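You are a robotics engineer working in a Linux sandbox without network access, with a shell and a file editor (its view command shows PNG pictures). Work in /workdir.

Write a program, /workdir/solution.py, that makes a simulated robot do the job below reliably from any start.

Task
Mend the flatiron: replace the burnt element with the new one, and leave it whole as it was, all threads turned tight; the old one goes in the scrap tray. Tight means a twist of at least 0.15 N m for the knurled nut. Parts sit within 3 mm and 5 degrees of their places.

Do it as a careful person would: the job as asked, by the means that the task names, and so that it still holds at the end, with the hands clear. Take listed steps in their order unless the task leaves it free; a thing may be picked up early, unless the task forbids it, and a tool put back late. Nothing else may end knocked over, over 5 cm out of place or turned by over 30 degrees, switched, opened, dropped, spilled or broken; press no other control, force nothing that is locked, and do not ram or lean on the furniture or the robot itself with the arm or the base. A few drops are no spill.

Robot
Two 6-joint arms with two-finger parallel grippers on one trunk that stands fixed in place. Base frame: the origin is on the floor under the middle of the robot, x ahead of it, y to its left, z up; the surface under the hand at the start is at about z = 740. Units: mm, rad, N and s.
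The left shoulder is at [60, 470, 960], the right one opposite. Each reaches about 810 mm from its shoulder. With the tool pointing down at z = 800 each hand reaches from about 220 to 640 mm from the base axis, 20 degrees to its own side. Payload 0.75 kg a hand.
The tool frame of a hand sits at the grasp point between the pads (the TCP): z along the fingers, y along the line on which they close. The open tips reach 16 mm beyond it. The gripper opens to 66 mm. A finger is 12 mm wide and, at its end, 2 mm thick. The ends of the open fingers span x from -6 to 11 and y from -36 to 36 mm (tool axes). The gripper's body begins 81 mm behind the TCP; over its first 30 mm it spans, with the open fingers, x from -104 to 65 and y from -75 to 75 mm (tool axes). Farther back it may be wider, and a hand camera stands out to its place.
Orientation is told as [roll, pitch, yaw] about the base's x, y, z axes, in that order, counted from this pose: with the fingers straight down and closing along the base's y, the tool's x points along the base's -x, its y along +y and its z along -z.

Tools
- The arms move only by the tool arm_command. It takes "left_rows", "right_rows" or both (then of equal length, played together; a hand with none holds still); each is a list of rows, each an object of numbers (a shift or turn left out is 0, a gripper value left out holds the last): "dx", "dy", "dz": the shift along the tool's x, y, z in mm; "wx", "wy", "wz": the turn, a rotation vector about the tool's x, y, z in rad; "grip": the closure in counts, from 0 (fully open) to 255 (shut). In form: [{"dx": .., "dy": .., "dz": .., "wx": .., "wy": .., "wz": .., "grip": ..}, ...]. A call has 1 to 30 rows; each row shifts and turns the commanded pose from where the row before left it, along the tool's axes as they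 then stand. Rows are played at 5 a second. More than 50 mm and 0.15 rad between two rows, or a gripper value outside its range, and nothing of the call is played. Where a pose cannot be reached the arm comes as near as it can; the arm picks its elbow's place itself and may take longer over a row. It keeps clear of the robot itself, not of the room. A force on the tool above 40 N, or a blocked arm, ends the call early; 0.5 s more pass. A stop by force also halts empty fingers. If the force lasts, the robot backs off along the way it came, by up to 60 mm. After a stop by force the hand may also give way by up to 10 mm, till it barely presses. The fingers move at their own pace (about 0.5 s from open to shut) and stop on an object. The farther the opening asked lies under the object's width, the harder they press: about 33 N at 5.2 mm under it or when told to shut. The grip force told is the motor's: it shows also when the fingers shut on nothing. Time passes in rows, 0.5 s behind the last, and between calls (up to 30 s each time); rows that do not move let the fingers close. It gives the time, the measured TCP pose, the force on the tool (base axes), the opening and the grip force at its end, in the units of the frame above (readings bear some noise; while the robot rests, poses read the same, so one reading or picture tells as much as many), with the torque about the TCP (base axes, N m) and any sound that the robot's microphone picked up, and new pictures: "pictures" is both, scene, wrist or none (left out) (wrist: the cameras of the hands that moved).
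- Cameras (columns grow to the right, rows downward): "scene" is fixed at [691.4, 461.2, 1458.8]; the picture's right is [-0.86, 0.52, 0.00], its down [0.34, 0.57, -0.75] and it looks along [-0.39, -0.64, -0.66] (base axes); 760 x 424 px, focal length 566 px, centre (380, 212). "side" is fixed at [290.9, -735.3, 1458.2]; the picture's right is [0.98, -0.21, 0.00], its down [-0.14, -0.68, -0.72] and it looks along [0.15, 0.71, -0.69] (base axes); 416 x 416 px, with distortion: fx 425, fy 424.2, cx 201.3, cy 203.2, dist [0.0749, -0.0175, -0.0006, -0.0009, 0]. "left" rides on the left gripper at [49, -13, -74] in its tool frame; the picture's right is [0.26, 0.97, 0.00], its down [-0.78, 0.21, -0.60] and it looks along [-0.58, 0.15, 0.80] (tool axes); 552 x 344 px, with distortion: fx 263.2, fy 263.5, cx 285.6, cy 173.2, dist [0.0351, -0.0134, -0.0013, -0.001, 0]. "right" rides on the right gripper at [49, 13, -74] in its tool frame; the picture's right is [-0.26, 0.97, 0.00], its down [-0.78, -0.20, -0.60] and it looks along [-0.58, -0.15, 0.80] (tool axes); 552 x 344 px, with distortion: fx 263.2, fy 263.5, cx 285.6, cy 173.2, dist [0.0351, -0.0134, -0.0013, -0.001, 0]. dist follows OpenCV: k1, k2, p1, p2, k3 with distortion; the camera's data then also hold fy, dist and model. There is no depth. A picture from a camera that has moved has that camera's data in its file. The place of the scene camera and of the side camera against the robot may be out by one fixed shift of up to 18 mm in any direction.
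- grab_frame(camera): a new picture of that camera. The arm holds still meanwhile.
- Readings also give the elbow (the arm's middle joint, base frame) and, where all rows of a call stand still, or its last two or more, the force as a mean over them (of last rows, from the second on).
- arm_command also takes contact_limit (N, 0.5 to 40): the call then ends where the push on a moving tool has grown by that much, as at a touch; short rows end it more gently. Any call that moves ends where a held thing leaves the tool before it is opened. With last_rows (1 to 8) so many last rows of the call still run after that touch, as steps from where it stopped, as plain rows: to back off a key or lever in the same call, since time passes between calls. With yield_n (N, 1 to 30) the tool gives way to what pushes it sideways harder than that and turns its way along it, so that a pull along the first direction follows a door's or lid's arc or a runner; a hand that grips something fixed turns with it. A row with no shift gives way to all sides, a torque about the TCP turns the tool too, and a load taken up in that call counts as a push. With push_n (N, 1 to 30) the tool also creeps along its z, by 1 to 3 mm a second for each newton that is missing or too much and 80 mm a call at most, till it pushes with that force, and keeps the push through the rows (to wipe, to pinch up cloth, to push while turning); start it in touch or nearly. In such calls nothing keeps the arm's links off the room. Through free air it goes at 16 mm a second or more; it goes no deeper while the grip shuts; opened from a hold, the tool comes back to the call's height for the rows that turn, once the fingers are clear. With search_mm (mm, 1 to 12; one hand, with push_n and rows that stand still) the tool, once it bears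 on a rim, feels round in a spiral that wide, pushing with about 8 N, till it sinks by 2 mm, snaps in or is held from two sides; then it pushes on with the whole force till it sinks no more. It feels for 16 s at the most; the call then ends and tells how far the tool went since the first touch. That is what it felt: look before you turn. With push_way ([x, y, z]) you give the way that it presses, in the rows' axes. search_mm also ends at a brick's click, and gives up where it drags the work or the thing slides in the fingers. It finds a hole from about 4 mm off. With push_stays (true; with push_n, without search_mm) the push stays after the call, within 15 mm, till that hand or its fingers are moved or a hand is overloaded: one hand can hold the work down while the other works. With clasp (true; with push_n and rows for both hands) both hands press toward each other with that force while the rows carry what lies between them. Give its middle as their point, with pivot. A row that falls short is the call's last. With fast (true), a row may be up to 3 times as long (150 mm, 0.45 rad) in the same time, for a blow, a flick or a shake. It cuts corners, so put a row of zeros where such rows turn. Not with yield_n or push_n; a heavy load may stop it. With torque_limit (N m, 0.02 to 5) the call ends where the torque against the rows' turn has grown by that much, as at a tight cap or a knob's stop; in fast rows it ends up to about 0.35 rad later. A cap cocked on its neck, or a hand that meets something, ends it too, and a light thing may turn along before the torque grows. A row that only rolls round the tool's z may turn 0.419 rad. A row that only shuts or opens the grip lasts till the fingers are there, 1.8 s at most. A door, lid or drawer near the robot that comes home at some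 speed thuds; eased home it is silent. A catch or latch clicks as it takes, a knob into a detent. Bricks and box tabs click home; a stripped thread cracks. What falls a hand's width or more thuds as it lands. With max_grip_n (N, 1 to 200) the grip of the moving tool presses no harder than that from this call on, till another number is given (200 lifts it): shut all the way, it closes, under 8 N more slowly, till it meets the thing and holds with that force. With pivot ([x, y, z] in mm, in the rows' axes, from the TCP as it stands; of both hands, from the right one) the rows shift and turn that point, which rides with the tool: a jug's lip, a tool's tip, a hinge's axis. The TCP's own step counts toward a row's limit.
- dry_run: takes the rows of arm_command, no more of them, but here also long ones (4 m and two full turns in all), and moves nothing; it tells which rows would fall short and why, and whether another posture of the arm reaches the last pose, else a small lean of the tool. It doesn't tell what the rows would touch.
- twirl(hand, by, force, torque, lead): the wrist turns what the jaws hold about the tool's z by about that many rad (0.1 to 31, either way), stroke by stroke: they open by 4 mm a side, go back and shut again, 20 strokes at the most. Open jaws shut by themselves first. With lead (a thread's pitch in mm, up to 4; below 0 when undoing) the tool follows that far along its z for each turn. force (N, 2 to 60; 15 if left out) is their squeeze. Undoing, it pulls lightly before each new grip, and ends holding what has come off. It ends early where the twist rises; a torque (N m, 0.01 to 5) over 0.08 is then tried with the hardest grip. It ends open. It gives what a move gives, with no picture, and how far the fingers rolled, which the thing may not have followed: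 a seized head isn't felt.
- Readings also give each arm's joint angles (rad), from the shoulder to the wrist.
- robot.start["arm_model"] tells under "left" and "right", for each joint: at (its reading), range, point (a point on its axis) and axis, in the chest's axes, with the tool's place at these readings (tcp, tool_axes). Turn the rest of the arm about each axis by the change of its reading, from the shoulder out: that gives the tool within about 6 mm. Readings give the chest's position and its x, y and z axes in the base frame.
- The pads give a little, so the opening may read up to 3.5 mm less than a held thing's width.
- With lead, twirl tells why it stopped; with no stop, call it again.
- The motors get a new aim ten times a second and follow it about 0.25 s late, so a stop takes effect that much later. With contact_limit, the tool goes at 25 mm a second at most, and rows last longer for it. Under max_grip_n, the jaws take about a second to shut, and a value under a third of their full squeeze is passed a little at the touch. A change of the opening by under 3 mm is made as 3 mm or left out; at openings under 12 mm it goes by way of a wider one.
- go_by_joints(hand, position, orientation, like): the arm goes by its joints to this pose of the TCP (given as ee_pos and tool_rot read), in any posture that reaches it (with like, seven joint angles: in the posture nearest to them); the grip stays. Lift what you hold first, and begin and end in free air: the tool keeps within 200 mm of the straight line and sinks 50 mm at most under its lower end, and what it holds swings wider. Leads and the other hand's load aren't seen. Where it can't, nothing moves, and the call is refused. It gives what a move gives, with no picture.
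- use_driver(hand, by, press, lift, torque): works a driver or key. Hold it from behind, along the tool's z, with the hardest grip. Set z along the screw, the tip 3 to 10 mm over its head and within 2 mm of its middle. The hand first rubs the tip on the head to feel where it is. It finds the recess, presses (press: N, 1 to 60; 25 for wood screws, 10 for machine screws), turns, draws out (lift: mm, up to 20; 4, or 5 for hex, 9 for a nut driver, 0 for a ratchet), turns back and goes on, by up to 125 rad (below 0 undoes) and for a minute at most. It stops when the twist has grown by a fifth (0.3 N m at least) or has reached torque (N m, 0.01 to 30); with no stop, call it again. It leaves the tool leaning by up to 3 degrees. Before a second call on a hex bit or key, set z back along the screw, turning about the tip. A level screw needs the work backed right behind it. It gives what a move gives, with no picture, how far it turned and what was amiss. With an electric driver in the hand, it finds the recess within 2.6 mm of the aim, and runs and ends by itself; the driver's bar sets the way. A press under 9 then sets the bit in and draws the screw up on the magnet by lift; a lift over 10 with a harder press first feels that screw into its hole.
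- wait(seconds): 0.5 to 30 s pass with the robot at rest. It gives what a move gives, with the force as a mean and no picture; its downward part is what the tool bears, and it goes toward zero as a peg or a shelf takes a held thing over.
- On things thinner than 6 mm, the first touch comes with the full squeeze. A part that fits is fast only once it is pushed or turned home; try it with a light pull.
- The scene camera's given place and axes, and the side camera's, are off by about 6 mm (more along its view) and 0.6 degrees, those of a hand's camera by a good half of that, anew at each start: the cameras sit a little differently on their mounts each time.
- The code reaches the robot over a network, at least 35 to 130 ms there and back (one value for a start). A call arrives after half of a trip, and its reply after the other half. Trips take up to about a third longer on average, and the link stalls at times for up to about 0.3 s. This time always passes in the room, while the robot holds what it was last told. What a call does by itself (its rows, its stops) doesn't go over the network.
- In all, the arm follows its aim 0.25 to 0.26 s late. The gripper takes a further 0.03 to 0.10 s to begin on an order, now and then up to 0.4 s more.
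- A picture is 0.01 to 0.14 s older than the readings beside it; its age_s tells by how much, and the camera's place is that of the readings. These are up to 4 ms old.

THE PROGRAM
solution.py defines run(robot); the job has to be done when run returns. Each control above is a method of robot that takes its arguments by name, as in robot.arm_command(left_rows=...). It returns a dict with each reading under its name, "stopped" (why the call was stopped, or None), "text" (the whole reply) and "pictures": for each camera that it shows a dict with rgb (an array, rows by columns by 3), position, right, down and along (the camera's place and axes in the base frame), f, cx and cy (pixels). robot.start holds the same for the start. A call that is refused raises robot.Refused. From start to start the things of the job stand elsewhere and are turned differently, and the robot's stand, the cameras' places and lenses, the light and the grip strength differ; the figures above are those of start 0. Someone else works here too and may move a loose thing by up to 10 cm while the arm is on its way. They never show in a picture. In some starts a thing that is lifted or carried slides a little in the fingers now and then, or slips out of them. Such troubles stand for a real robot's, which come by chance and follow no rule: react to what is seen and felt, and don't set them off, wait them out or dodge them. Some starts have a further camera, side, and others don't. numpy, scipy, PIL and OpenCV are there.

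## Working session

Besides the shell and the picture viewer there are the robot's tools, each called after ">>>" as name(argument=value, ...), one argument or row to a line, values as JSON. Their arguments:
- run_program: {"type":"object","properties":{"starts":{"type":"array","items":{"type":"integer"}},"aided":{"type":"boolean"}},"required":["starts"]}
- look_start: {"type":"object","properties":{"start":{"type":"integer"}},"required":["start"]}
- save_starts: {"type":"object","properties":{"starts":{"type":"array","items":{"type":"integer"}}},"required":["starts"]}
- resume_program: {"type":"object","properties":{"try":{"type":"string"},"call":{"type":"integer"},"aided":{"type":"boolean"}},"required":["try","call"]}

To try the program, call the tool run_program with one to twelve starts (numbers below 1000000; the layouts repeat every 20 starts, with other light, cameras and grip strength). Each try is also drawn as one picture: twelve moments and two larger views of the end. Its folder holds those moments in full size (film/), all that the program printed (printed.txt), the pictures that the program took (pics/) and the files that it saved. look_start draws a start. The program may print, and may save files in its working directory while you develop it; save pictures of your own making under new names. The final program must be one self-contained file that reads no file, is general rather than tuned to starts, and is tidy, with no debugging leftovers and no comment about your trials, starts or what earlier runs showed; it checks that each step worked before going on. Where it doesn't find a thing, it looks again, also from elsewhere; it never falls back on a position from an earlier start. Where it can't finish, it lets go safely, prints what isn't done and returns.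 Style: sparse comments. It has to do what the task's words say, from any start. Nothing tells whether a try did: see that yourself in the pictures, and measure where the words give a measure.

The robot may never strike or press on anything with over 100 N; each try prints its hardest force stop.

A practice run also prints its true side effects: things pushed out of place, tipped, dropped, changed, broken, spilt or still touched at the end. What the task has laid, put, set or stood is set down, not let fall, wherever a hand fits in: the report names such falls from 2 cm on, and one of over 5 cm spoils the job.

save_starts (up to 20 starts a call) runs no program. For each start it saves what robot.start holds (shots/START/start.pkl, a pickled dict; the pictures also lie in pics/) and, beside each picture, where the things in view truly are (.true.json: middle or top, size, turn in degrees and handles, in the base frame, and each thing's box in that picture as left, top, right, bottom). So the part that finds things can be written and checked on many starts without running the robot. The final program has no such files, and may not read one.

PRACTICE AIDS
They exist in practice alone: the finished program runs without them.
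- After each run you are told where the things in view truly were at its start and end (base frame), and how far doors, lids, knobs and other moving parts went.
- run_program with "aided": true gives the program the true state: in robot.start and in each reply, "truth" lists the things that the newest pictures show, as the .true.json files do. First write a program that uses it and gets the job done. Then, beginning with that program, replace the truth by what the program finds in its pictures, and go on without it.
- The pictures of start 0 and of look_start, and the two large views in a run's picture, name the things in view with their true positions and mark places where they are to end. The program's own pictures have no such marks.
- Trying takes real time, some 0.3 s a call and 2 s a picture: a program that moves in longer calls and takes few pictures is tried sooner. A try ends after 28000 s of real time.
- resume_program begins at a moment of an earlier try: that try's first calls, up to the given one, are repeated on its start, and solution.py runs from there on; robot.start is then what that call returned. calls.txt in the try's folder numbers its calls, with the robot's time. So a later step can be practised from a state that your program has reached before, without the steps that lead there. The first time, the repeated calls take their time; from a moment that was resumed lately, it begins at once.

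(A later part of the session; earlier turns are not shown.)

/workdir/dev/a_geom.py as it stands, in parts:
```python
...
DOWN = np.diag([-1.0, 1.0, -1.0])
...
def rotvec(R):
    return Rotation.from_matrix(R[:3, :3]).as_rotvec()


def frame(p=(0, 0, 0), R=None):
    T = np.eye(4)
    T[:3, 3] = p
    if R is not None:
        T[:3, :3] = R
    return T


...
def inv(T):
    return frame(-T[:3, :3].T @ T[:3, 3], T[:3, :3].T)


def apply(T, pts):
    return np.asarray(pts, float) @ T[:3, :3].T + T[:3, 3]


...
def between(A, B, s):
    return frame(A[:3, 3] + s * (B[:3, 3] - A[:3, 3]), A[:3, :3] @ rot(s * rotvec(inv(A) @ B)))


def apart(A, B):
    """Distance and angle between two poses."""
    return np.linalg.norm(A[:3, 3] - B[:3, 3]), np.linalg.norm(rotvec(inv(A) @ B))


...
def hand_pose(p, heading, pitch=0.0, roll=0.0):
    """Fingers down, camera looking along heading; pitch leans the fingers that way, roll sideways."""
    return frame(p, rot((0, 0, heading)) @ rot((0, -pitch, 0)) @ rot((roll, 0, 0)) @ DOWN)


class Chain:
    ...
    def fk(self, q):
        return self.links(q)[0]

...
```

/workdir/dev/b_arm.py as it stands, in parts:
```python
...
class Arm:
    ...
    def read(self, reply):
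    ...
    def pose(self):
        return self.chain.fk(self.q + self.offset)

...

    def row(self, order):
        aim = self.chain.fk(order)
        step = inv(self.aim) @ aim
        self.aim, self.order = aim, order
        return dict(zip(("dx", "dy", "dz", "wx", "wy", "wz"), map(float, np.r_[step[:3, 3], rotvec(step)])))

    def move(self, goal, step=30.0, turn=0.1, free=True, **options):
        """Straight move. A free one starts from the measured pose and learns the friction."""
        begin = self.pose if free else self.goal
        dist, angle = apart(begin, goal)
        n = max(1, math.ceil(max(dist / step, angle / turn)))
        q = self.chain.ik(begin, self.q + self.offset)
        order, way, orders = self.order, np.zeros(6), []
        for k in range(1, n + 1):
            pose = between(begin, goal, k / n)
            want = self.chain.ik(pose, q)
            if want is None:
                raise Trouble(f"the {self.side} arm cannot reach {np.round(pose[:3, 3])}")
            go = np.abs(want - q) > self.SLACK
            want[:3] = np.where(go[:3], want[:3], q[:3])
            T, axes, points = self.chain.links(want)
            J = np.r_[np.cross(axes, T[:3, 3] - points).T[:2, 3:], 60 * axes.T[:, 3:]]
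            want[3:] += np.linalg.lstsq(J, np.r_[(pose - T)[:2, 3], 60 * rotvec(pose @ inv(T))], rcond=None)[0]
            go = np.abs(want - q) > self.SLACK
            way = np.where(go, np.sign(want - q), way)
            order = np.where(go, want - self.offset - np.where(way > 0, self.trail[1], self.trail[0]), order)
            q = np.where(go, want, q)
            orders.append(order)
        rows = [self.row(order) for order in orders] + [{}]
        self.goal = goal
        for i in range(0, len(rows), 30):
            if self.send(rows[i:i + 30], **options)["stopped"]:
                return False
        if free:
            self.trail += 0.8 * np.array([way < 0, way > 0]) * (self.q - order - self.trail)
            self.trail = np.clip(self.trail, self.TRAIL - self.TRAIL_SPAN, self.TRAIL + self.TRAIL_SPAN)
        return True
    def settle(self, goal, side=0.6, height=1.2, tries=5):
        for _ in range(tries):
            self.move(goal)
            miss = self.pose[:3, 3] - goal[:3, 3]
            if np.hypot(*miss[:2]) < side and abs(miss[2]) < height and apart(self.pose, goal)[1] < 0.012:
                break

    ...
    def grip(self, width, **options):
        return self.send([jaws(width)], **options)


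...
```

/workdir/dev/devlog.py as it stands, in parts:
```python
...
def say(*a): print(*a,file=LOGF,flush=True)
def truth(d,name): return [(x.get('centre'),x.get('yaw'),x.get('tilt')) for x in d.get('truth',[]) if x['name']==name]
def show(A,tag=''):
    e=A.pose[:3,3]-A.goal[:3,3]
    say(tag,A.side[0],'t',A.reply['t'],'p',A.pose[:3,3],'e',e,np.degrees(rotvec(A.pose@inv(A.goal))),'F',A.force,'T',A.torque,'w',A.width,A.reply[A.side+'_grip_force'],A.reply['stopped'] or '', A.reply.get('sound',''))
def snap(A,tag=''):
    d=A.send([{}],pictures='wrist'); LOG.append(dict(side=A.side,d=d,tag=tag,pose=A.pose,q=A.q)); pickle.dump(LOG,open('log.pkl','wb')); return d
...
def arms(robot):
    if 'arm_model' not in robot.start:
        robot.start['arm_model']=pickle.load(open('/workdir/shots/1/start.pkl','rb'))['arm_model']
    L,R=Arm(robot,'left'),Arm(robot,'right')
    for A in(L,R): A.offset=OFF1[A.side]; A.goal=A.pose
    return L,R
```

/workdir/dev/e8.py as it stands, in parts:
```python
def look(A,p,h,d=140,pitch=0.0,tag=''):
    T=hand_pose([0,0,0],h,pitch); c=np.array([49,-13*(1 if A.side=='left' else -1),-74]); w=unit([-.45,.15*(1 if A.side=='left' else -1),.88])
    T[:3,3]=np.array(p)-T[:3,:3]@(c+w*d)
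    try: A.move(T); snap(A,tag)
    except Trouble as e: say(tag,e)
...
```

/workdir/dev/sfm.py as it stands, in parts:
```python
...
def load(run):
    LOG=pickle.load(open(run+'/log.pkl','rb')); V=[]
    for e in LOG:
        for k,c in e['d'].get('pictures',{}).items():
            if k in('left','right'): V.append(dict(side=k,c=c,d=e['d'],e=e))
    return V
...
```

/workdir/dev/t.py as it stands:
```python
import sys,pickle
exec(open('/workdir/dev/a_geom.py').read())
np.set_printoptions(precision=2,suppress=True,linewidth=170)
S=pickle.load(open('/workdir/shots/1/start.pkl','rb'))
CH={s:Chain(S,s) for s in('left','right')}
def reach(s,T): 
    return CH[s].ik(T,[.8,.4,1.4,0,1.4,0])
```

View /workdir/tmp/m.png

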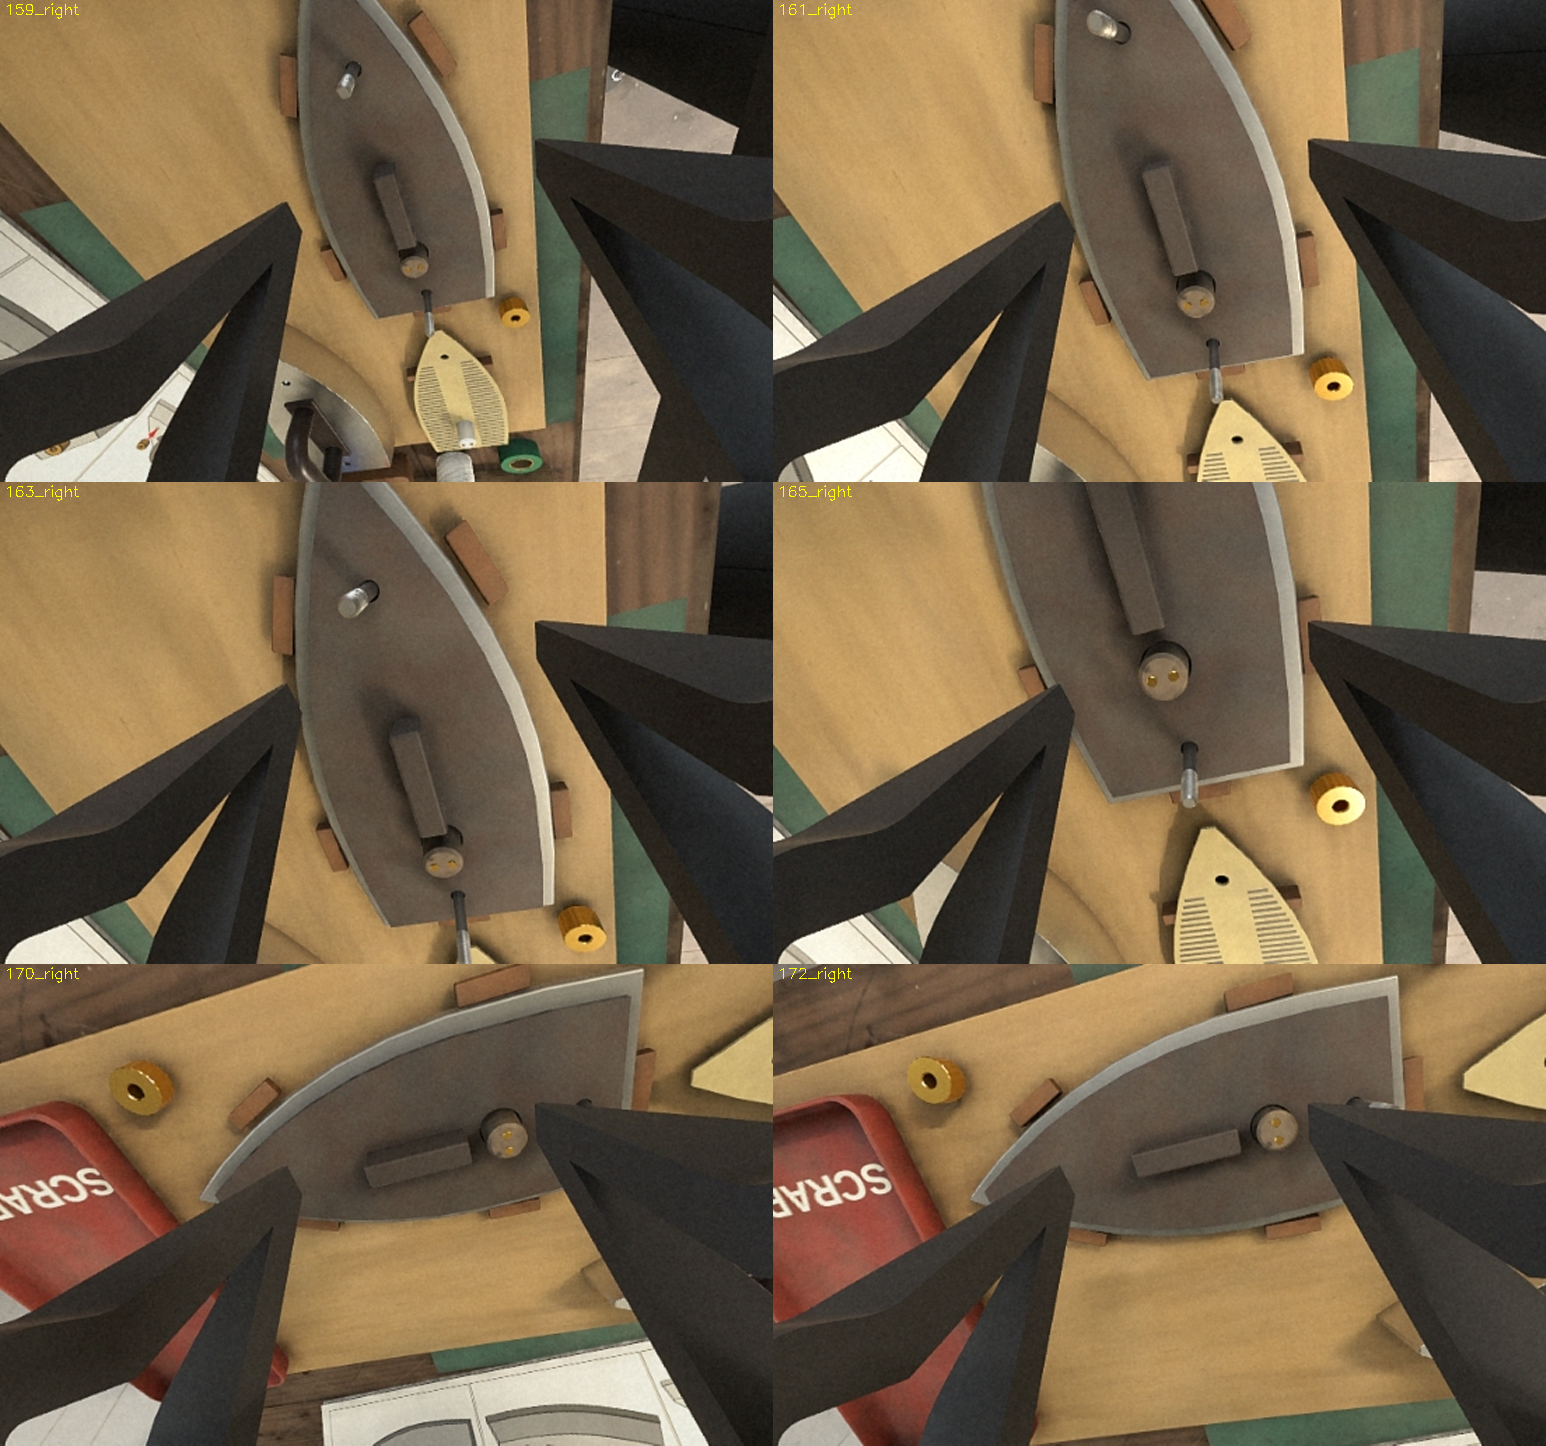

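```bash
cd /workdir
cat dev/ortho.py dev/sfm.py dev/fit.py dev/fing.py dev/e2.py
```

```text
exec(open('/workdir/dev/t.py').read())
sys.path.insert(0,'/workdir/dev')
from sfm import camK,camR
V,obs,X,e=pickle.load(open('runs/003_start1/sfm.pkl','rb'))
G=rot(np.radians([0.18,0.7,1.1])); c=np.array([400,0,800]); s=float(sys.argv[1])
Y=c+s*(X-c)@G.T+[-2.57,-4.9,-7.5]
k=(Y[:,0]>290)&(Y[:,0]<560)&(np.abs(Y[:,1])<300)
print(np.histogram(Y[k,2],np.arange(730,820,2)))
out=[]
for z in(752,810):
    xs,ys=np.meshgrid(np.arange(250,590,.5),np.arange(-330,330,.5),indexing='ij'); P=np.stack([xs,ys,xs*0+z],-1).reshape(-1,3)
    st=[]
    for v in V[::2]:
        R=G@v['Rt']; p=c+s*G@(v['pt']-c)+[-2.57,-4.9,-7.5]
        q=(P-p)@R; n=q[:,:2]/q[:,2:]; r2=(n**2).sum(1,keepdims=True); u=(n*(1+.0351*r2-.0134*r2**2)*263.3+[285.6-.5,173.2-.5]).reshape(*xs.shape,2).astype(np.float32)
        o=cv2.remap(v['c']['rgb'],u[...,0],u[...,1],cv2.INTER_LINEAR).astype(np.float16)
        bad=(r2.reshape(xs.shape)>1.7)|(q[:,2].reshape(xs.shape)<0)|(o.max(-1)<62); o[bad]=np.nan; st.append(o)
    o=np.nan_to_num(np.nanmedian(np.array(st),0)).astype(np.uint8)[...,::-1].copy()
    for x,y in([(275,-310),(565,-310),(275,310),(565,310)] if z==752 else [(360,-102),(360,53)]):
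        cv2.drawMarker(o,(int((y+330)*2),int((x-250)*2)),(0,255,0),0,14)
    out.append(o if z==752 else o[120:320])
cv2.imwrite('tmp/a.png',np.vstack(out))
import sys,pickle,numpy as np,cv2
from scipy.spatial.transform import Rotation as Rot
from scipy.sparse import lil_matrix,coo_matrix
from scipy.sparse.linalg import spsolve
import scipy.sparse as sp
def camK(c): return np.array([[c['f'],0,c['cx']],[0,c['fy'],c['cy']],[0,0,1.]])
def camR(c):
    R=np.array([c['right'],c['down'],c['along']],float).T
    u,s,v=np.linalg.svd(R); return u@v
def load(run):
    LOG=pickle.load(open(run+'/log.pkl','rb')); V=[]
    for e in LOG:
        for k,c in e['d'].get('pictures',{}).items():
            if k in('left','right'): V.append(dict(side=k,c=c,d=e['d'],e=e))
    return V
def sfm(V):
    sift=cv2.SIFT_create(nfeatures=900,contrastThreshold=0.015)
    masks={}
    for sd in('left','right'):
        st=np.array([cv2.cvtColor(v['c']['rgb'],cv2.COLOR_RGB2GRAY) for v in V if v['side']==sd])
        if len(st)==0: continue
        m=(np.percentile(st,85,axis=0)<95).astype(np.uint8)
        masks[sd]=(1-cv2.dilate(m,np.ones((13,13),np.uint8)))*255
    for v in V:
        g=cv2.cvtColor(v['c']['rgb'],cv2.COLOR_RGB2GRAY)
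        kp,de=sift.detectAndCompute(g,masks[v['side']])
        px=np.array([k.pt for k in kp])-0.25
        de=np.sqrt(de/de.sum(1,keepdims=True))
        v['px']=px; v['de']=de.astype(np.float32)
        v['n']=cv2.undistortPoints(px[:,None]+0.5,camK(v['c']),np.array(v['c']['dist'])).reshape(-1,2)
        v['R']=camR(v['c']); v['p']=np.array(v['c']['position'],float)
    par={}
    def find(a):
        while par.setdefault(a,a)!=a:
            par[a]=par[par[a]]; a=par[a]
        return a
    for i,a in enumerate(V):
        for j in range(i):
            b=V[j]
            if a['R'][:,2]@b['R'][:,2]<0.55: continue
            S=a['de']@b['de'].T; D=np.sqrt(np.maximum(2-2*S,0))
            k=D.argmin(1); d=np.partition(D,1,axis=1)
            ok=(d[:,0]<0.75*d[:,1])&(D.argmin(0)[k]==np.arange(len(k)))
            ia=np.where(ok)[0]; ib=k[ok]
            if len(ia)<14: continue
            ra=np.c_[a['n'][ia],np.ones(len(ia))]@a['R'].T; rb=np.c_[b['n'][ib],np.ones(len(ia))]@b['R'].T
            ra/=np.linalg.norm(ra,axis=1)[:,None]; rb/=np.linalg.norm(rb,axis=1)[:,None]
            nn=np.cross(ra,rb); dist=np.abs(nn@(a['p']-b['p']))/np.linalg.norm(nn,axis=1)
            g=dist<45; ia=ia[g]; ib=ib[g]
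            if len(ia)<14: continue
            E,m=cv2.findEssentialMat(a['n'][ia],b['n'][ib],np.eye(3),cv2.RANSAC,0.999,1.0/263)
            if m is None or m.sum()<12: continue
            for x,y in zip(ia[m.ravel()>0],ib[m.ravel()>0]): par[find((i,x))]=find((j,y))
    tr={}
    for a in list(par): tr.setdefault(find(a),[]).append(a)
    obs=[];X=[]
    for t in tr.values():
        ids=[a[0] for a in t]
        t=[a for a in t if ids.count(a[0])==1]
        if len(t)<4: continue
        A=np.zeros((3,3));B=np.zeros(3)
        for i,k in t:
            r=V[i]['R']@np.r_[V[i]['n'][k],1]; r/=np.linalg.norm(r); P=np.eye(3)-np.outer(r,r); A+=P;B+=P@V[i]['p']
        if np.linalg.eigvalsh(A)[0]/len(t)<0.01: continue
        x=np.linalg.solve(A,B)
        if min((x-V[i]['p'])@V[i]['R'][:,2] for i,k in t)<50: continue
        for i,k in t: obs.append((i,len(X),*V[i]['n'][k]))
        X.append(x)
    return np.array(obs),np.array(X)
def skew(v):
    S=np.zeros(v.shape[:-1]+(3,3)); S[...,0,1]=-v[...,2];S[...,0,2]=v[...,1];S[...,1,0]=v[...,2];S[...,1,2]=-v[...,0];S[...,2,0]=-v[...,1];S[...,2,1]=v[...,0]; return S
def ba(V,obs,X,its=40):
    ci=obs[:,0].astype(int); pi=obs[:,1].astype(int); n=obs[:,2:]
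    R=np.array([v['R'] for v in V]); p=np.array([v['p'] for v in V]); Ra=R.copy(); pa=p.copy(); N=len(V)
    for it in range(its):
        sc=max(0.5,30*0.75**it)
        d=X[pi]-p[ci]; q=np.einsum('nij,ni->nj',R[ci],d); z=np.maximum(q[:,2],20)
        r=(q[:,:2]/z[:,None]-n)*263
        Jq=np.zeros((len(q),2,3)); Jq[:,0,0]=Jq[:,1,1]=263/z; Jq[:,:,2]=-263*q[:,:2]/z[:,None]**2
        JX=Jq@R[ci].transpose(0,2,1); Jc=np.concatenate([-JX,JX@skew(d)],2)
        e=np.linalg.norm(r,axis=1); w=1/np.sqrt(1+(e/sc)**2)
        rows=np.repeat(np.arange(2*len(q)).reshape(-1,2,1),9,2)
        cols=np.concatenate([ci[:,None]*6+np.arange(6),6*N+pi[:,None]*3+np.arange(3)],1)[:,None].repeat(2,1)
        J=coo_matrix(((np.concatenate([Jc,JX],2)*w[:,None,None]).ravel(),(rows.ravel(),cols.ravel())),shape=(2*len(q),6*N+3*len(X))).tocsr()
        H=(J.T@J); g=J.T@(r*w[:,None]).ravel()
        pw=np.tile([1/40.**2]*3+[1/0.3**2]*3,N)*sc**2
        pr=np.c_[p-pa,Rot.from_matrix(R@Ra.transpose(0,2,1)).as_rotvec()].ravel()
        H=H+sp.diags(np.r_[pw,np.full(3*len(X),1e-4)]); g[:6*N]+=pw*pr
        H=H.tocsr(); A=H[:6*N,:6*N].toarray(); B=H[:6*N,6*N:]; C=H[6*N:,6*N:].tobsr((3,3)); 
        C.data=np.linalg.inv(C.data); BC=B@C
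        dc=np.linalg.solve(A-(BC@B.T).toarray(),-(g[:6*N]-BC@g[6*N:])); dX=C@(-g[6*N:]-B.T@dc)
        dc=dc.reshape(-1,6); p=p+dc[:,:3]; R=Rot.from_rotvec(dc[:,3:]).as_matrix()@R; X=X+dX.reshape(-1,3)
    print('med err',np.median(e),'inl',(e<1.5).mean(),len(X),'pts')
    for i,v in enumerate(V): v['Rt']=R[i]; v['pt']=p[i]; v['ninl']=int(((ci==i)&(e<1.5)).sum())
    return X,e
if __name__=='__main__':
    run=sys.argv[1]; V=load(run); obs,X=sfm(V); X,e=ba(V,obs,X)
    print([v['ninl'] for v in V])
    for v in V: del v['de']
    pickle.dump((V,obs,X,e),open(run+'/sfm.pkl','wb'))
import sys,pickle,numpy as np
sys.path.insert(0,'/workdir/dev')
from sfm import *
from scipy.optimize import least_squares
np.set_printoptions(precision=2,suppress=True,linewidth=170)
R0=np.diag([-1.,1,-1])
def rpy(r): return Rot.from_euler('xyz', r).as_matrix() @ R0
def fk(m,q):
    R=np.eye(3);t=np.zeros(3);ax=[];pt=[]
    for j in range(7):
        a=np.array(m['axis'][j],float); 
        if np.linalg.norm(a)<.5: continue
        a/=np.linalg.norm(a); c=np.array(m['point'][j])+[0,0,960]
        ax.append(R@a); pt.append(R@c+t)
        Rj=Rot.from_rotvec(a*(q[j]-m['at'][j])).as_matrix()
        t=t+R@(c-Rj@c); R=R@Rj
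    return R@(np.array(m['tcp'])+[0,0,960])+t, R@np.array(m['tool_axes']).T, np.array(ax),np.array(pt)
if __name__=='__main__':
  run=sys.argv[1]; st=int(sys.argv[2])
  V,obs,X,e=pickle.load(open(run+'/sfm.pkl','rb'))
  AM=pickle.load(open(f'shots/{st}/start.pkl','rb'))['arm_model']
  V=[v for v in V if v['ninl']>50]
  for v in V:
    sd=v['side']; d=v['d']; v['tp']=np.array(d[sd+'_ee_pos']); v['tR']=rpy(d[sd+'_tool_rot']); v['q']=np.array(d[sd+'_joint angles'])
    v['fk']=fk(AM[sd],v['q'])
  print('fk err',np.abs([v['fk'][0]-v['tp'] for v in V]).max(0))
  # plane of the board
  for v in V[::4]:
    dR=v['Rt']@v['R'].T; tp=v['pt']+dR@(v['tp']-v['p'])
    print(v['side'],v['q'],'dtcp',tp-v['tp'],'drot',np.degrees(Rot.from_matrix(dR).as_rotvec()),'tool',np.degrees(v['tR'].T@Rot.from_matrix(dR).as_rotvec()))
from fit import *
out=[]
for run,offs in (('runs/003_start1',{'left':[-3.04,-0.1,-0.42],'right':[1.03,-2.83,3.98]}),('runs/003_start22',{'left':[-5.27,2.66,2.45],'right':[5.18,.89,-6.27]})):
    V,obs,X,e=pickle.load(open(run+'/sfm.pkl','rb'))
    for sd in('left','right'):
        W=[v for v in V if v['side']==sd]; v=W[0]; d=v['d']
        im=np.median([w['c']['rgb'] for w in W],axis=0)
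        im=(255*(im/255)**0.6).astype(np.uint8)[...,::-1]
        tp=np.array(d[sd+'_ee_pos']); tR=rpy(d[sd+'_tool_rot'])
        cs=np.array([rpy(w['d'][sd+'_tool_rot']).T@(w['p']-w['d'][sd+'_ee_pos']) for w in W]); c=cs.mean(0)
        cR=Rot.from_matrix([rpy(w['d'][sd+'_tool_rot']).T@w['R'] for w in W]).mean().as_matrix()
        np.set_printoptions(precision=4); print(sd,c,cs.std(0),cR.T.tolist())
        S=3; big=cv2.resize(im,None,fx=S,fy=S,interpolation=cv2.INTER_CUBIC)
        for off,col in((np.zeros(3),(0,0,255)),(np.array(offs[sd]),(0,255,0))):
            for P in [[x,y,16] for x in(-6,6) for y in(-33,33)]:
                q=cR.T@(np.array(P,float)-c-off)
                u=cv2.projectPoints(q[None],np.zeros(3),np.zeros(3),camK(v['c']),np.array(v['c']['dist']))[0].ravel()
                cv2.circle(big,(int(u[0]*S),int(u[1]*S)),2,col,-1)
        out.append(big[60*S:220*S,150*S:440*S])
cv2.imwrite('tmp/a.png',np.vstack([np.hstack(out[:2]),np.hstack(out[2:])]))
def survey(A,n,rng,zlo=900,zhi=1000,c0=(360,0)):
    sg=1 if A.side=='left' else -1
    k=0
    while k<n:
        p=np.array([c0[0]+rng.uniform(-70,110),c0[1]+sg*rng.uniform(-80,260),rng.uniform(zlo,zhi)])
        yaw=-sg*rng.uniform(-0.5,1.9)
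        Rr=rpy([0,0,yaw])@Rot.from_rotvec([rng.uniform(-.25,.25),rng.uniform(-.15,.45),0]).as_matrix()
        w=p-200*Rr[:,2]
        if np.linalg.norm(w-[60,sg*470,960])>570: continue
        rows=A.rows(p,Rr,45)
        A.cmd(rows+[{}],pictures='wrist'); A.show(); k+=1
def run(robot):
    L=Arm(robot,'left'); R=Arm(robot,'right')
    D=rpy([0,0,0]); rng=np.random.default_rng(0)
    L.go([260,400,1050],D)
    survey(R,45,rng)
    R.go([260,-400,1050],D)
    survey(L,45,rng)
    dump()
```

```bash
cd /workdir && cat > dev/q.py <<'E'
exec(open('/workdir/dev/t.py').read())
OFF1={'left':np.radians([1.2,0,.63,-2.78,-.05,2.6]),'right':np.radians([-.72,.37,-.25,1.19,2.79,-5.4])}
CO={'left':[-3.04,-0.1,-0.42],'right':[1.03,-2.83,3.98]}
def views(run):
    out=[]
    for l in pickle.load(open(run+'/log.pkl','rb')):
        s=l['side']; d=l['d']; c=d['pictures'][s]
        told=frame(d[s+'_ee_pos'],Rotation.from_euler('xyz',d[s+'_tool_rot']).as_matrix()@DOWN)
        cam=frame(c['position'],Rotation.from_matrix(np.array([c['right'],c['down'],c['along']]).T).as_matrix())
        out.append(dict(T=l['pose']@frame(CO[s])@inv(told)@cam,rgb=c['rgb'],tag=l['tag'],side=s))
    return out
def proj(v,P):
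    q=apply(inv(v['T']),P); n=q[:,:2]/q[:,2:]; r2=(n**2).sum(1,keepdims=True)
    return n*(1+.0351*r2-.0134*r2**2)*263.3+[285.1,172.7]
def ortho(v,z,x0,x1,y0,y1,s=3):
    xs,ys=np.meshgrid(np.arange(x0,x1,1/s),np.arange(y0,y1,1/s),indexing='ij'); u=proj(v,np.stack([xs,ys,xs*0+z],-1).reshape(-1,3)).reshape(*xs.shape,2).astype(np.float32)
    o=cv2.remap(v['rgb'],u[...,0],u[...,1],cv2.INTER_CUBIC)[...,::-1].copy()
    o=(255*(o/255)**.7).astype(np.uint8)
    for y in range(-400,400,10): cv2.line(o,(int((y-y0)*s),0),(int((y-y0)*s),12 if y%50==0 else 5),(0,255,0)); 
    for x in range(200,700,10): cv2.line(o,(0,int((x-x0)*s)),(12 if x%50==0 else 5,int((x-x0)*s)),(0,255,0))
    return o
E
cat > tmp/p.py <<'E'
exec(open('/workdir/dev/q.py').read())
V=[v for v in views('runs/012_start1') if v['tag']=='plate']
rows=[np.hstack([ortho(V[i],z,300,405,-160,90) for z in (771,787)]) for i in (2,5,6,11)]
cv2.imwrite('tmp/a.png',np.vstack(rows))
E
python3 tmp/p.py
```

```text
(no output)
```

View /workdir/tmp/a.png

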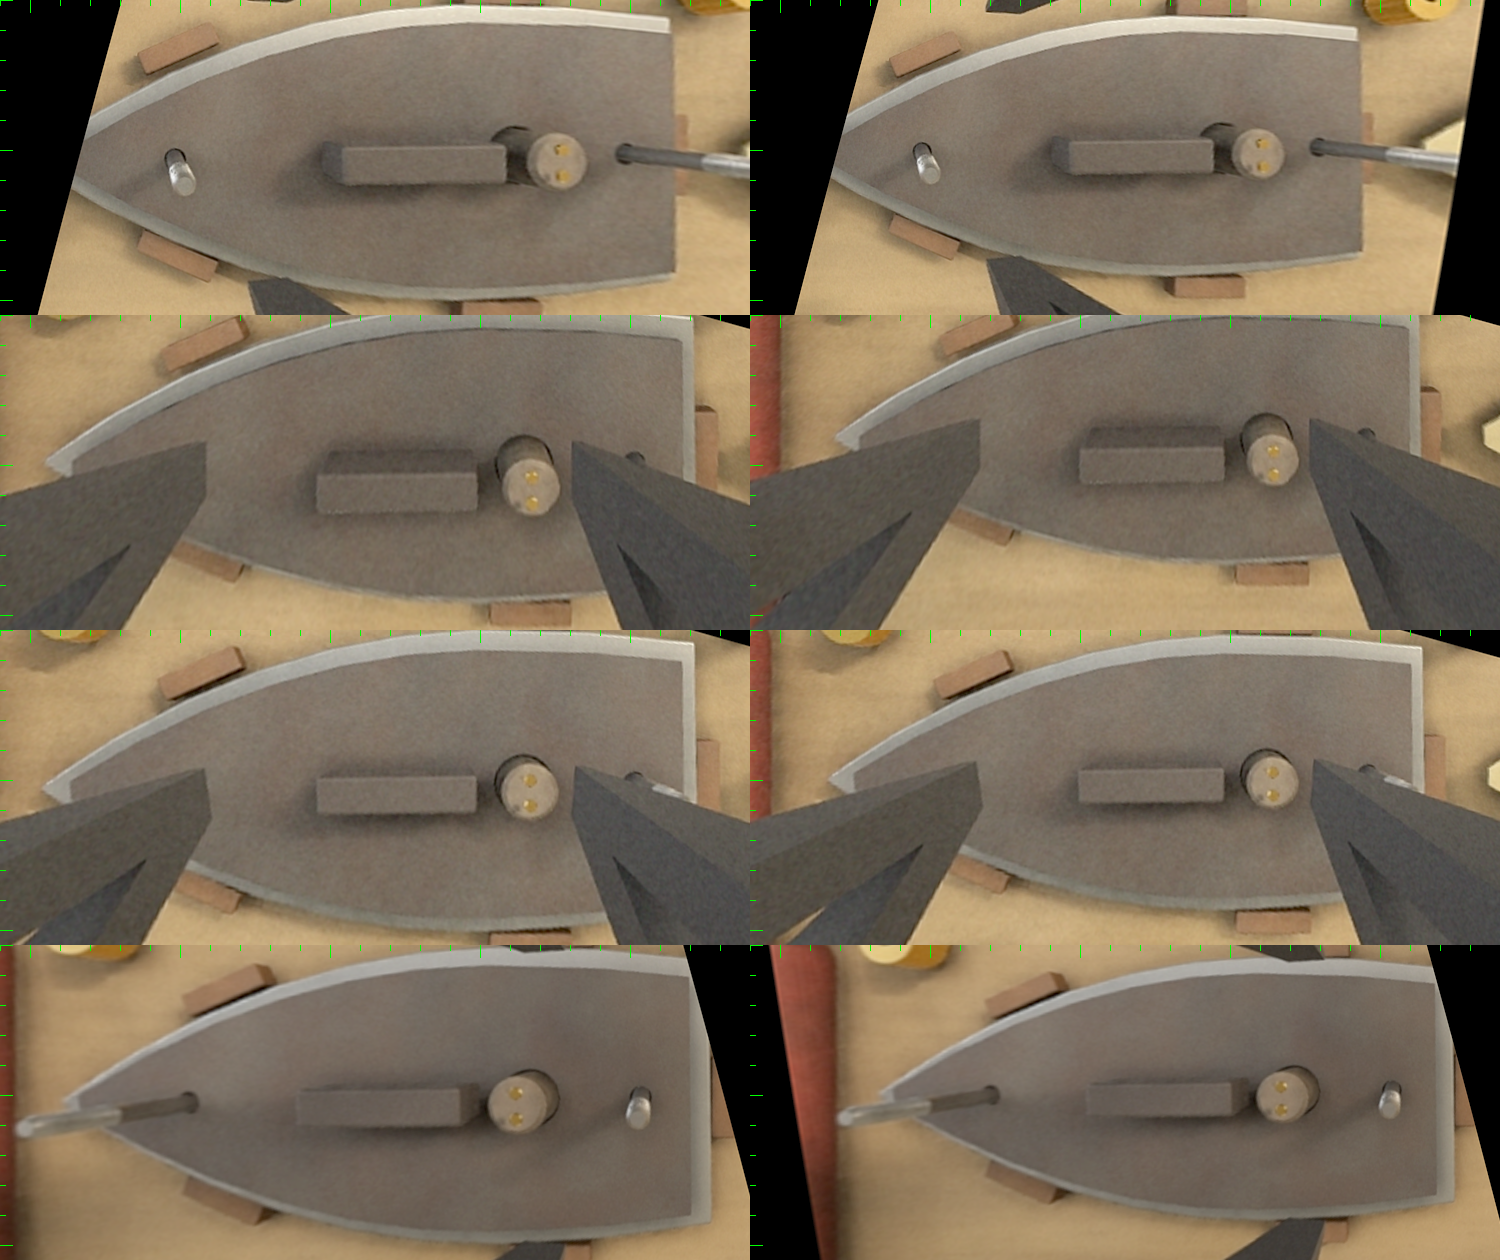

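```bash
cd /workdir && python3 - <<'E'
s=open('dev/b_arm.py').read()
s=s.replace("            if want is None:\n","            if want is None or want[2] < min(self.BENT, q[2] - 0.02):\n")
s=s.replace("    SLACK = ","    BENT = 0.62\n    SLACK = ")
open('dev/b_arm.py','w').write(s)
s=open('dev/e8.py').read()
open('dev/devlog.py','a').write(s[:s.index('def run')])
E
cat > dev/e9.py <<'E'
def down(A,P,z0,z1,name):
    for z in np.arange(z0,z1,-3):
        A.move(P(z),free=False); show(A); say(truth(A.reply,name))
        if A.pose[2,3]-z>3.5: break
def run(robot):
    L,R=arms(robot); h=math.pi/2
    L.move(hand_pose([370,200,930],-h,.5))
    G=lambda z: hand_pose([351.7,-27,z],h,.25)@frame([-3,0,0])
    R.move(hand_pose([351,-150,930],h,.25)); R.grip(40); R.move(G(870)); snap(R,'plate above'); R.settle(G(815)); R.move(G(800)); R.move(G(792)); show(R); snap(R,'plate open')
    R.grip(0); show(R,'plate grip'); snap(R,'plate grip')
    for z in (800,815,835,855): R.move(G(z),step=8); show(R); say(truth(R.reply,'pressure plate'),truth(R.reply,'burnt element'))
    snap(R,'plate up')
    L.move(hand_pose([360,150,900],-h,.4)); snap(L,'obs plate'); L.move(hand_pose([370,220,930],-h,.5))
    P=lambda z: hand_pose([484,-58,z],h,.25)@frame([-3,0,0])
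    R.move(P(850)); R.move(P(795)); R.move(P(790)); show(R); down(R,P,787,765,'pressure plate')
    R.grip(40); R.move(P(860)); snap(R,'plate parked'); R.grip(66)
    for p,hh,d,pi in [((352,-35,765),h,220,0),((352,-70,765),h,150,-.2),((352,20,765),h,150,-.1),((352,-35,765),0.8,190,0),((352,-35,765),0.3,200,.3),((480,-60,760),h,220,.3),((480,-60,760),.7,220,.2)]:
        look(R,p,hh,d,pi,'burnt')
    G=lambda z: hand_pose([351.5,14.5,z],1.0,.1)@frame([-3,0,0])
    R.move(G(870)); R.grip(40); R.settle(G(815)); R.move(G(798)); R.move(G(788)); show(R); snap(R,'burnt open')
    R.grip(0); show(R,'burnt grip'); snap(R,'burnt grip')
    for z in (796,810,830,850): R.move(G(z),step=8); show(R); say(truth(R.reply,'burnt element'),truth(R.reply,'sole plate'))
    snap(R,'burnt up')
    P=lambda z: hand_pose([412.5-48,-243,z],1.0+h,.1)@frame([-3,0,0])
    R.move(P(850)); R.move(P(800)); R.move(P(792)); show(R); down(R,P,789,765,'burnt element')
    R.grip(40); R.move(P(860)); R.grip(66); snap(R,'in tray')
    for p,hh,d,pi in [((412,-243,760),h,220,0),((412,-243,760),0.5,220,0),((352,-35,765),h,220,0),((352,-95,790),h,110,-.1),((352,-100,790),0.8,100,.3),((352,-100,800),h,100,.7),((352,-35,765),0.8,190,0),((352,-35,765),0.3,200,.3)]:
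        look(R,p,hh,d,pi,'sole')
    R.move(hand_pose([350,-280,950],h,.3))
    for p,hh,d,pi in [((352,-35,770),-h,220,0.1),((352,54,790),-h,110,0),((352,206,770),-h,200,0),((352,206,770),-.8,170,0),((352,206,770),0,190,0),((352,206,770),-h,200,.4),((487,180,790),-h,220,0.1),((487,180,790),-.6,220,0.1)]:
        look(L,p,hh,d,pi,'new')
    G=lambda z: hand_pose([353,255,z],-h,.15)@frame([-3,0,0])
    L.move(G(900)); L.grip(40); L.move(G(850)); snap(L,'new above'); L.settle(G(815)); L.move(G(798)); L.move(G(788)); show(L); snap(L,'new open')
    L.grip(0); show(L,'new grip'); snap(L,'new grip')
    for z in (796,810,850): L.move(G(z),step=8); show(L); say(truth(L.reply,'new element'))
    snap(L,'new up')
    P=lambda z: hand_pose([352,15,z],-h,.15)@frame([-3,0,0])
    L.move(P(850)); L.settle(P(843)); show(L); say(truth(L.reply,'new element'),truth(L.reply,'sole plate')); snap(L,'new hover')
    for p,hh,d,pi in [((352,-70,800),h,170,0.3),((352,-90,800),.7,150,0.4)]:
        look(R,p,hh,d,pi,'obs new')
E
cat dev/a_geom.py dev/b_arm.py dev/devlog.py dev/e9.py > solution.py; tail -2 runs/012_start1/calls.txt; cat > tmp/p.py <<'E'
exec(open('/workdir/dev/t.py').read())
h=math.pi/2
for s,T in [('right',hand_pose([351.7,-27,870],h,.25)),('right',hand_pose([484,-58,860],h,.25)),('right',hand_pose([351.5,14.5,870],1,.1)),('right',hand_pose([364,-243,850],1+h,.1)),('left',hand_pose([352,15,850],-h,.15)),('left',hand_pose([360,150,900],-h,.4))]: print(reach(s,T))
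E
python3 tmp/p.py
```

```text
155 384.7 s arm_command
156 384.8 s grab_frame
[ 0.93  0.58  1.39  0.18  0.98 -0.72]
[ 0.71  0.85  0.93  0.2   1.21 -0.92]
[ 1.03  0.78  1.01 -0.    1.26  0.03]
[ 0.59  0.3   1.91  0.11  0.97 -2.04]
[ 0.97  0.68  1.25  0.1   1.08 -0.64]
[ 0.68  0.24  1.87  0.43  0.82 -1.15]
```

>>> resume_program(
  try="runs/012_start1",
  call=155,
  aided=true,
)

```text
start 1: the program crashed; ended at 420 s after 30 calls; force stops 1, the hardest at 45 N; side effects: none; picture: runs/013_start1/film.png
truly, at the start (base frame, mm): new element middle [360.0, 206.0, 773.0], turned -90.0 degrees; iron cover middle [360.0, -38.0, 804.0], turned -90.0 degrees; knurled nut middle [360.0, -102.0, 802.0], turned -90.0 degrees; knurled nut middle [360.0, 53.0, 802.0], turned -90.0 degrees; scrap top [420.0, -243.0, 756.0], turned -90.0 degrees; sole plate middle [360.0, -39.0, 779.0], turned -90.0 degrees; iron repair board middle [420.0, 0.0, 751.0], turned -90.0 degrees; scrap tray middle [420.0, -243.0, 763.0], turned -90.0 degrees; thread cop middle [390.0, 375.0, 775.0], turned -90.0 degrees; binding tape roll middle [308.0, 375.0, 750.0], turned -90.0 degrees; wedge pusher middle [472.0, 375.0, 791.0], turned -90.0 degrees; coil drift middle [532.0, 375.0, 803.0], turned -90.0 degrees
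truly, at the end (base frame, mm): new element middle [360.0, 206.0, 773.0], turned -90.0 degrees; pressure plate middle [491.0, -63.0, 762.0], turned -89.0 degrees; iron cover middle [492.0, 177.0, 794.0], turned -90.0 degrees; knurled nut middle [300.0, -142.0, 760.0], turned -135.0 degrees; knurled nut middle [297.0, 98.0, 760.0], turned 61.0 degrees; burnt element middle [358.0, -35.0, 773.0], turned -90.0 degrees; scrap top [420.0, -243.0, 756.0], turned -90.0 degrees; iron repair board middle [420.0, 0.0, 751.0], turned -90.0 degrees; sole plate middle [359.0, -39.0, 779.0], turned -90.0 degrees; scrap tray middle [420.0, -243.0, 763.0], turned -90.0 degrees; thread cop middle [390.0, 375.0, 775.0], turned -90.0 degrees; wedge pusher middle [472.0, 375.0, 791.0], turned -90.0 degrees; flatiron leaflet middle [713.0, 24.0, 873.0], turned -84.0 degrees; binding tape roll middle [308.0, 375.0, 750.0], turned -90.0 degrees; coil drift middle [532.0, 375.0, 803.0], turned -90.0 degrees; tool stand middle [502.0, 375.0, 754.0], turned -90.0 degrees
Traceback (most recent call last):
  File "solution.py", line 270, in run
    R.grip(40); R.move(P(860)); snap(R,'plate parked'); R.grip(66)
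                ~~~~~~^^^^^^^^
  File "solution.py", line 203, in move
    if self.send(rows[i:i + 30], **options)["stopped"]:
       ~~~~~~~~~^^^^^^^^^^^^^^^^^^^^^^^^^^^
  File "solution.py", line 166, in send
    reply = self.robot.arm_command(**{self.side + "_rows": rows}, **options)
Refused: row 1 steps farther than a row can; nothing moved
```

```bash
cd /workdir; cut -c1-220 runs/013_start1/log.txt; tail -1 runs/013_start1/calls.txt; cat > dev/lm.py <<'E'
import sys,pickle,cv2,numpy as np
L=pickle.load(open(sys.argv[1]+'/log.pkl','rb'))
if len(sys.argv)==2: print([(i,l['tag']) for i,l in enumerate(L)]); sys.exit()
cols=int(sys.argv[2]); s=float(sys.argv[3]); ims=[]
for i in map(int,sys.argv[4:]):
    l=L[i]; im=cv2.resize(l['d']['pictures'][l['side']]['rgb'][...,::-1],None,fx=s,fy=s,interpolation=cv2.INTER_CUBIC)
    cv2.putText(im,f"{i} {l['side']} {l['tag']}",(5,18),0,.55,(0,255,255),1); ims.append(im)
while len(ims)%cols: ims.append(ims[0]*0)
cv2.imwrite('/workdir/tmp/m.png',np.vstack([np.hstack(ims[i:i+cols]) for i in range(0,len(ims),cols)]))
E
python3 dev/lm.py runs/013_start1
```

```text
 r t 399.4 p [350.94 -24.88 793.09] e [-0.76 -0.79  0.34] [-0.12  0.23  0.32] F [0.6 0.6 0.9] T [-0.15  0.06  0.05] w 39.8 0.1  
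plate grip r t 401.4 p [351.54 -24.87 793.17] e [-0.16 -0.78  0.43] [-0.01  0.22  0.2 ] F [-0.3 -0.1  2.5] T [ 0.04 -0.05  0.01] w 11.6 32.7  
 r t 403.3 p [351.77 -26.19 794.4 ] e [ 0.07 -2.1  -6.34] [-0.86  0.16 -0.11] F [ 0.4  1.2 -8.1] T [ 0.14 -0.12 -0.01] w 11.6 33.5  
[([359.0, -36.0, 776.0], -89.0, 0)] [([359.0, -35.0, 773.0], -89.0, 0)]
 r t 404.7 p [352.2  -25.13 812.66] e [ 0.5  -1.03 -3.08] [-0.47 -0.09  0.08] F [ 4.   3.6 -8.9] T [-0.08 -0.02  0.  ] w 11.6 33.8  
[([359.0, -34.0, 794.0], -89.0, 0)] [([359.0, -35.0, 773.0], -90.0, 0)]
 r t 406.1 p [351.48 -25.41 833.6 ] e [-0.22 -1.32 -2.14] [-0.18  0.21 -0.41] F [ 0.4  0.3 -8.7] T [ 0.08 -0.13 -0.04] w 11.6 32.9  
[([358.0, -35.0, 815.0], -90.0, 0)] [([358.0, -35.0, 773.0], -90.0, 0)]
 r t 407.5 p [351.43 -22.79 855.99] e [-0.27  1.3   0.25] [-0.07 -0.01  0.21] F [ 1.1  1.3 -8.2] T [ 0.11 -0.07 -0.02] w 11.6 33.4  
[([358.0, -32.0, 837.0], -89.0, 0)] [([358.0, -35.0, 773.0], -90.0, 0)]
 r t 416.2 p [483.78 -53.47 792.89] e [-0.22  1.62  2.15] [-0.09  0.06  0.35] F [ 0.4  0.  -2.6] T [-0.14  0.1   0.06] w 11.6 32.3  
 r t 417.2 p [483.78 -53.67 789.59] e [-0.22  1.42  1.85] [-0.09  0.06  0.22] F [ 0.4 -0.2 -2.4] T [-0.16  0.09  0.05] w 11.6 32.5  
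[([491.0, -62.0, 772.0], -89.0, 0)]
 r t 418.2 p [483.57 -53.87 787.59] e [-0.43  1.22  2.85] [-0.09  0.06  0.22] F [-0.1  0.7 -3.4] T [-0.13  0.1   0.04] w 11.6 32.7  
[([491.0, -62.0, 770.0], -89.0, 0)]
184 419.6 s arm_command
[(0, 'plate above'), (1, 'plate open'), (2, 'plate grip'), (3, 'plate up'), (4, 'obs plate')]
```

```bash
cd /workdir && python3 - <<'E'
s=open('dev/b_arm.py').read()
a=s.index("    def row(self, order):"); b=s.index("    def move(")
s=s[:a]+'''    def rows(self, order):
        aim = self.chain.fk(order)
        dist, angle = apart(self.aim, aim)
        n = max(1, math.ceil(max(dist / 48, angle / 0.145)))
        aims = [between(self.aim, aim, k / n) for k in range(n + 1)]
        steps = [inv(a) @ b for a, b in zip(aims, aims[1:])]
        self.aim, self.order = aim, order
        return [dict(zip(("dx", "dy", "dz", "wx", "wy", "wz"), map(float, np.r_[s[:3, 3], rotvec(s)]))) for s in steps]

'''+s[b:]
s=s.replace("rows = [self.row(order) for order in orders] + [{}]","rows = [row for order in orders for row in self.rows(order)] + [{}]")
open('dev/b_arm.py','w').write(s)
s=open('dev/e9.py').read()
a=s.index("    L.move(hand_pose([370,200,930],-h,.5))"); b=s.index("    P=lambda z: hand_pose([484")
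c=s.index("    R.move(P(850)); R.move(P(795))"); d=s.index("    R.grip(40); R.move(P(860)); snap(R,'plate parked')")
s=s[:a]+s[b:c]+s[d:]
s=s.replace("if A.pose[2,3]-z>3.5: break","if A.pose[2,3]-z>5.5: break")
open('dev/e9.py','w').write(s)
E
cat dev/a_geom.py dev/b_arm.py dev/devlog.py dev/e9.py > solution.py; python3 dev/lm.py runs/013_start1 2 1.3 1 2 3 4
```

```text
(no output)
```

>>> resume_program(
  try="runs/013_start1",
  call=184,
  aided=true,
)

```text
start 1: the program ran to its end; ended at 570 s after 107 calls; force stops 0; side effects: ir element is still touched; picture: runs/014_start1/film.png
truly, at the start (base frame, mm): new element middle [360.0, 206.0, 773.0], turned -90.0 degrees; iron cover middle [360.0, -38.0, 804.0], turned -90.0 degrees; knurled nut middle [360.0, -102.0, 802.0], turned -90.0 degrees; knurled nut middle [360.0, 53.0, 802.0], turned -90.0 degrees; scrap top [420.0, -243.0, 756.0], turned -90.0 degrees; sole plate middle [360.0, -39.0, 779.0], turned -90.0 degrees; iron repair board middle [420.0, 0.0, 751.0], turned -90.0 degrees; scrap tray middle [420.0, -243.0, 763.0], turned -90.0 degrees; thread cop middle [390.0, 375.0, 775.0], turned -90.0 degrees; binding tape roll middle [308.0, 375.0, 750.0], turned -90.0 degrees; wedge pusher middle [472.0, 375.0, 791.0], turned -90.0 degrees; coil drift middle [532.0, 375.0, 803.0], turned -90.0 degrees
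truly, at the end (base frame, mm): new element middle [363.0, -30.0, 823.0], turned -89.0 degrees; pressure plate middle [491.0, -62.0, 762.0], turned -89.0 degrees; iron cover middle [474.0, 202.0, 794.0], turned -90.0 degrees; knurled nut middle [300.0, -142.0, 760.0], turned -135.0 degrees; knurled nut middle [297.0, 98.0, 760.0], turned 61.0 degrees; burnt element middle [424.0, -241.0, 767.0], turned 0.0 degrees; scrap top [420.0, -243.0, 756.0], turned -90.0 degrees; sole plate middle [359.0, -39.0, 779.0], turned -90.0 degrees; iron repair board middle [420.0, 0.0, 751.0], turned -90.0 degrees; scrap tray middle [420.0, -243.0, 763.0], turned -90.0 degrees; flatiron leaflet middle [713.0, 24.0, 873.0], turned -84.0 degrees; thread cop middle [390.0, 375.0, 775.0], turned -90.0 degrees; binding tape roll middle [308.0, 375.0, 750.0], turned -90.0 degrees; wedge pusher middle [472.0, 375.0, 791.0], turned -90.0 degrees; tool stand middle [502.0, 375.0, 754.0], turned -90.0 degrees; coil drift middle [532.0, 375.0, 803.0], turned -90.0 degrees
```

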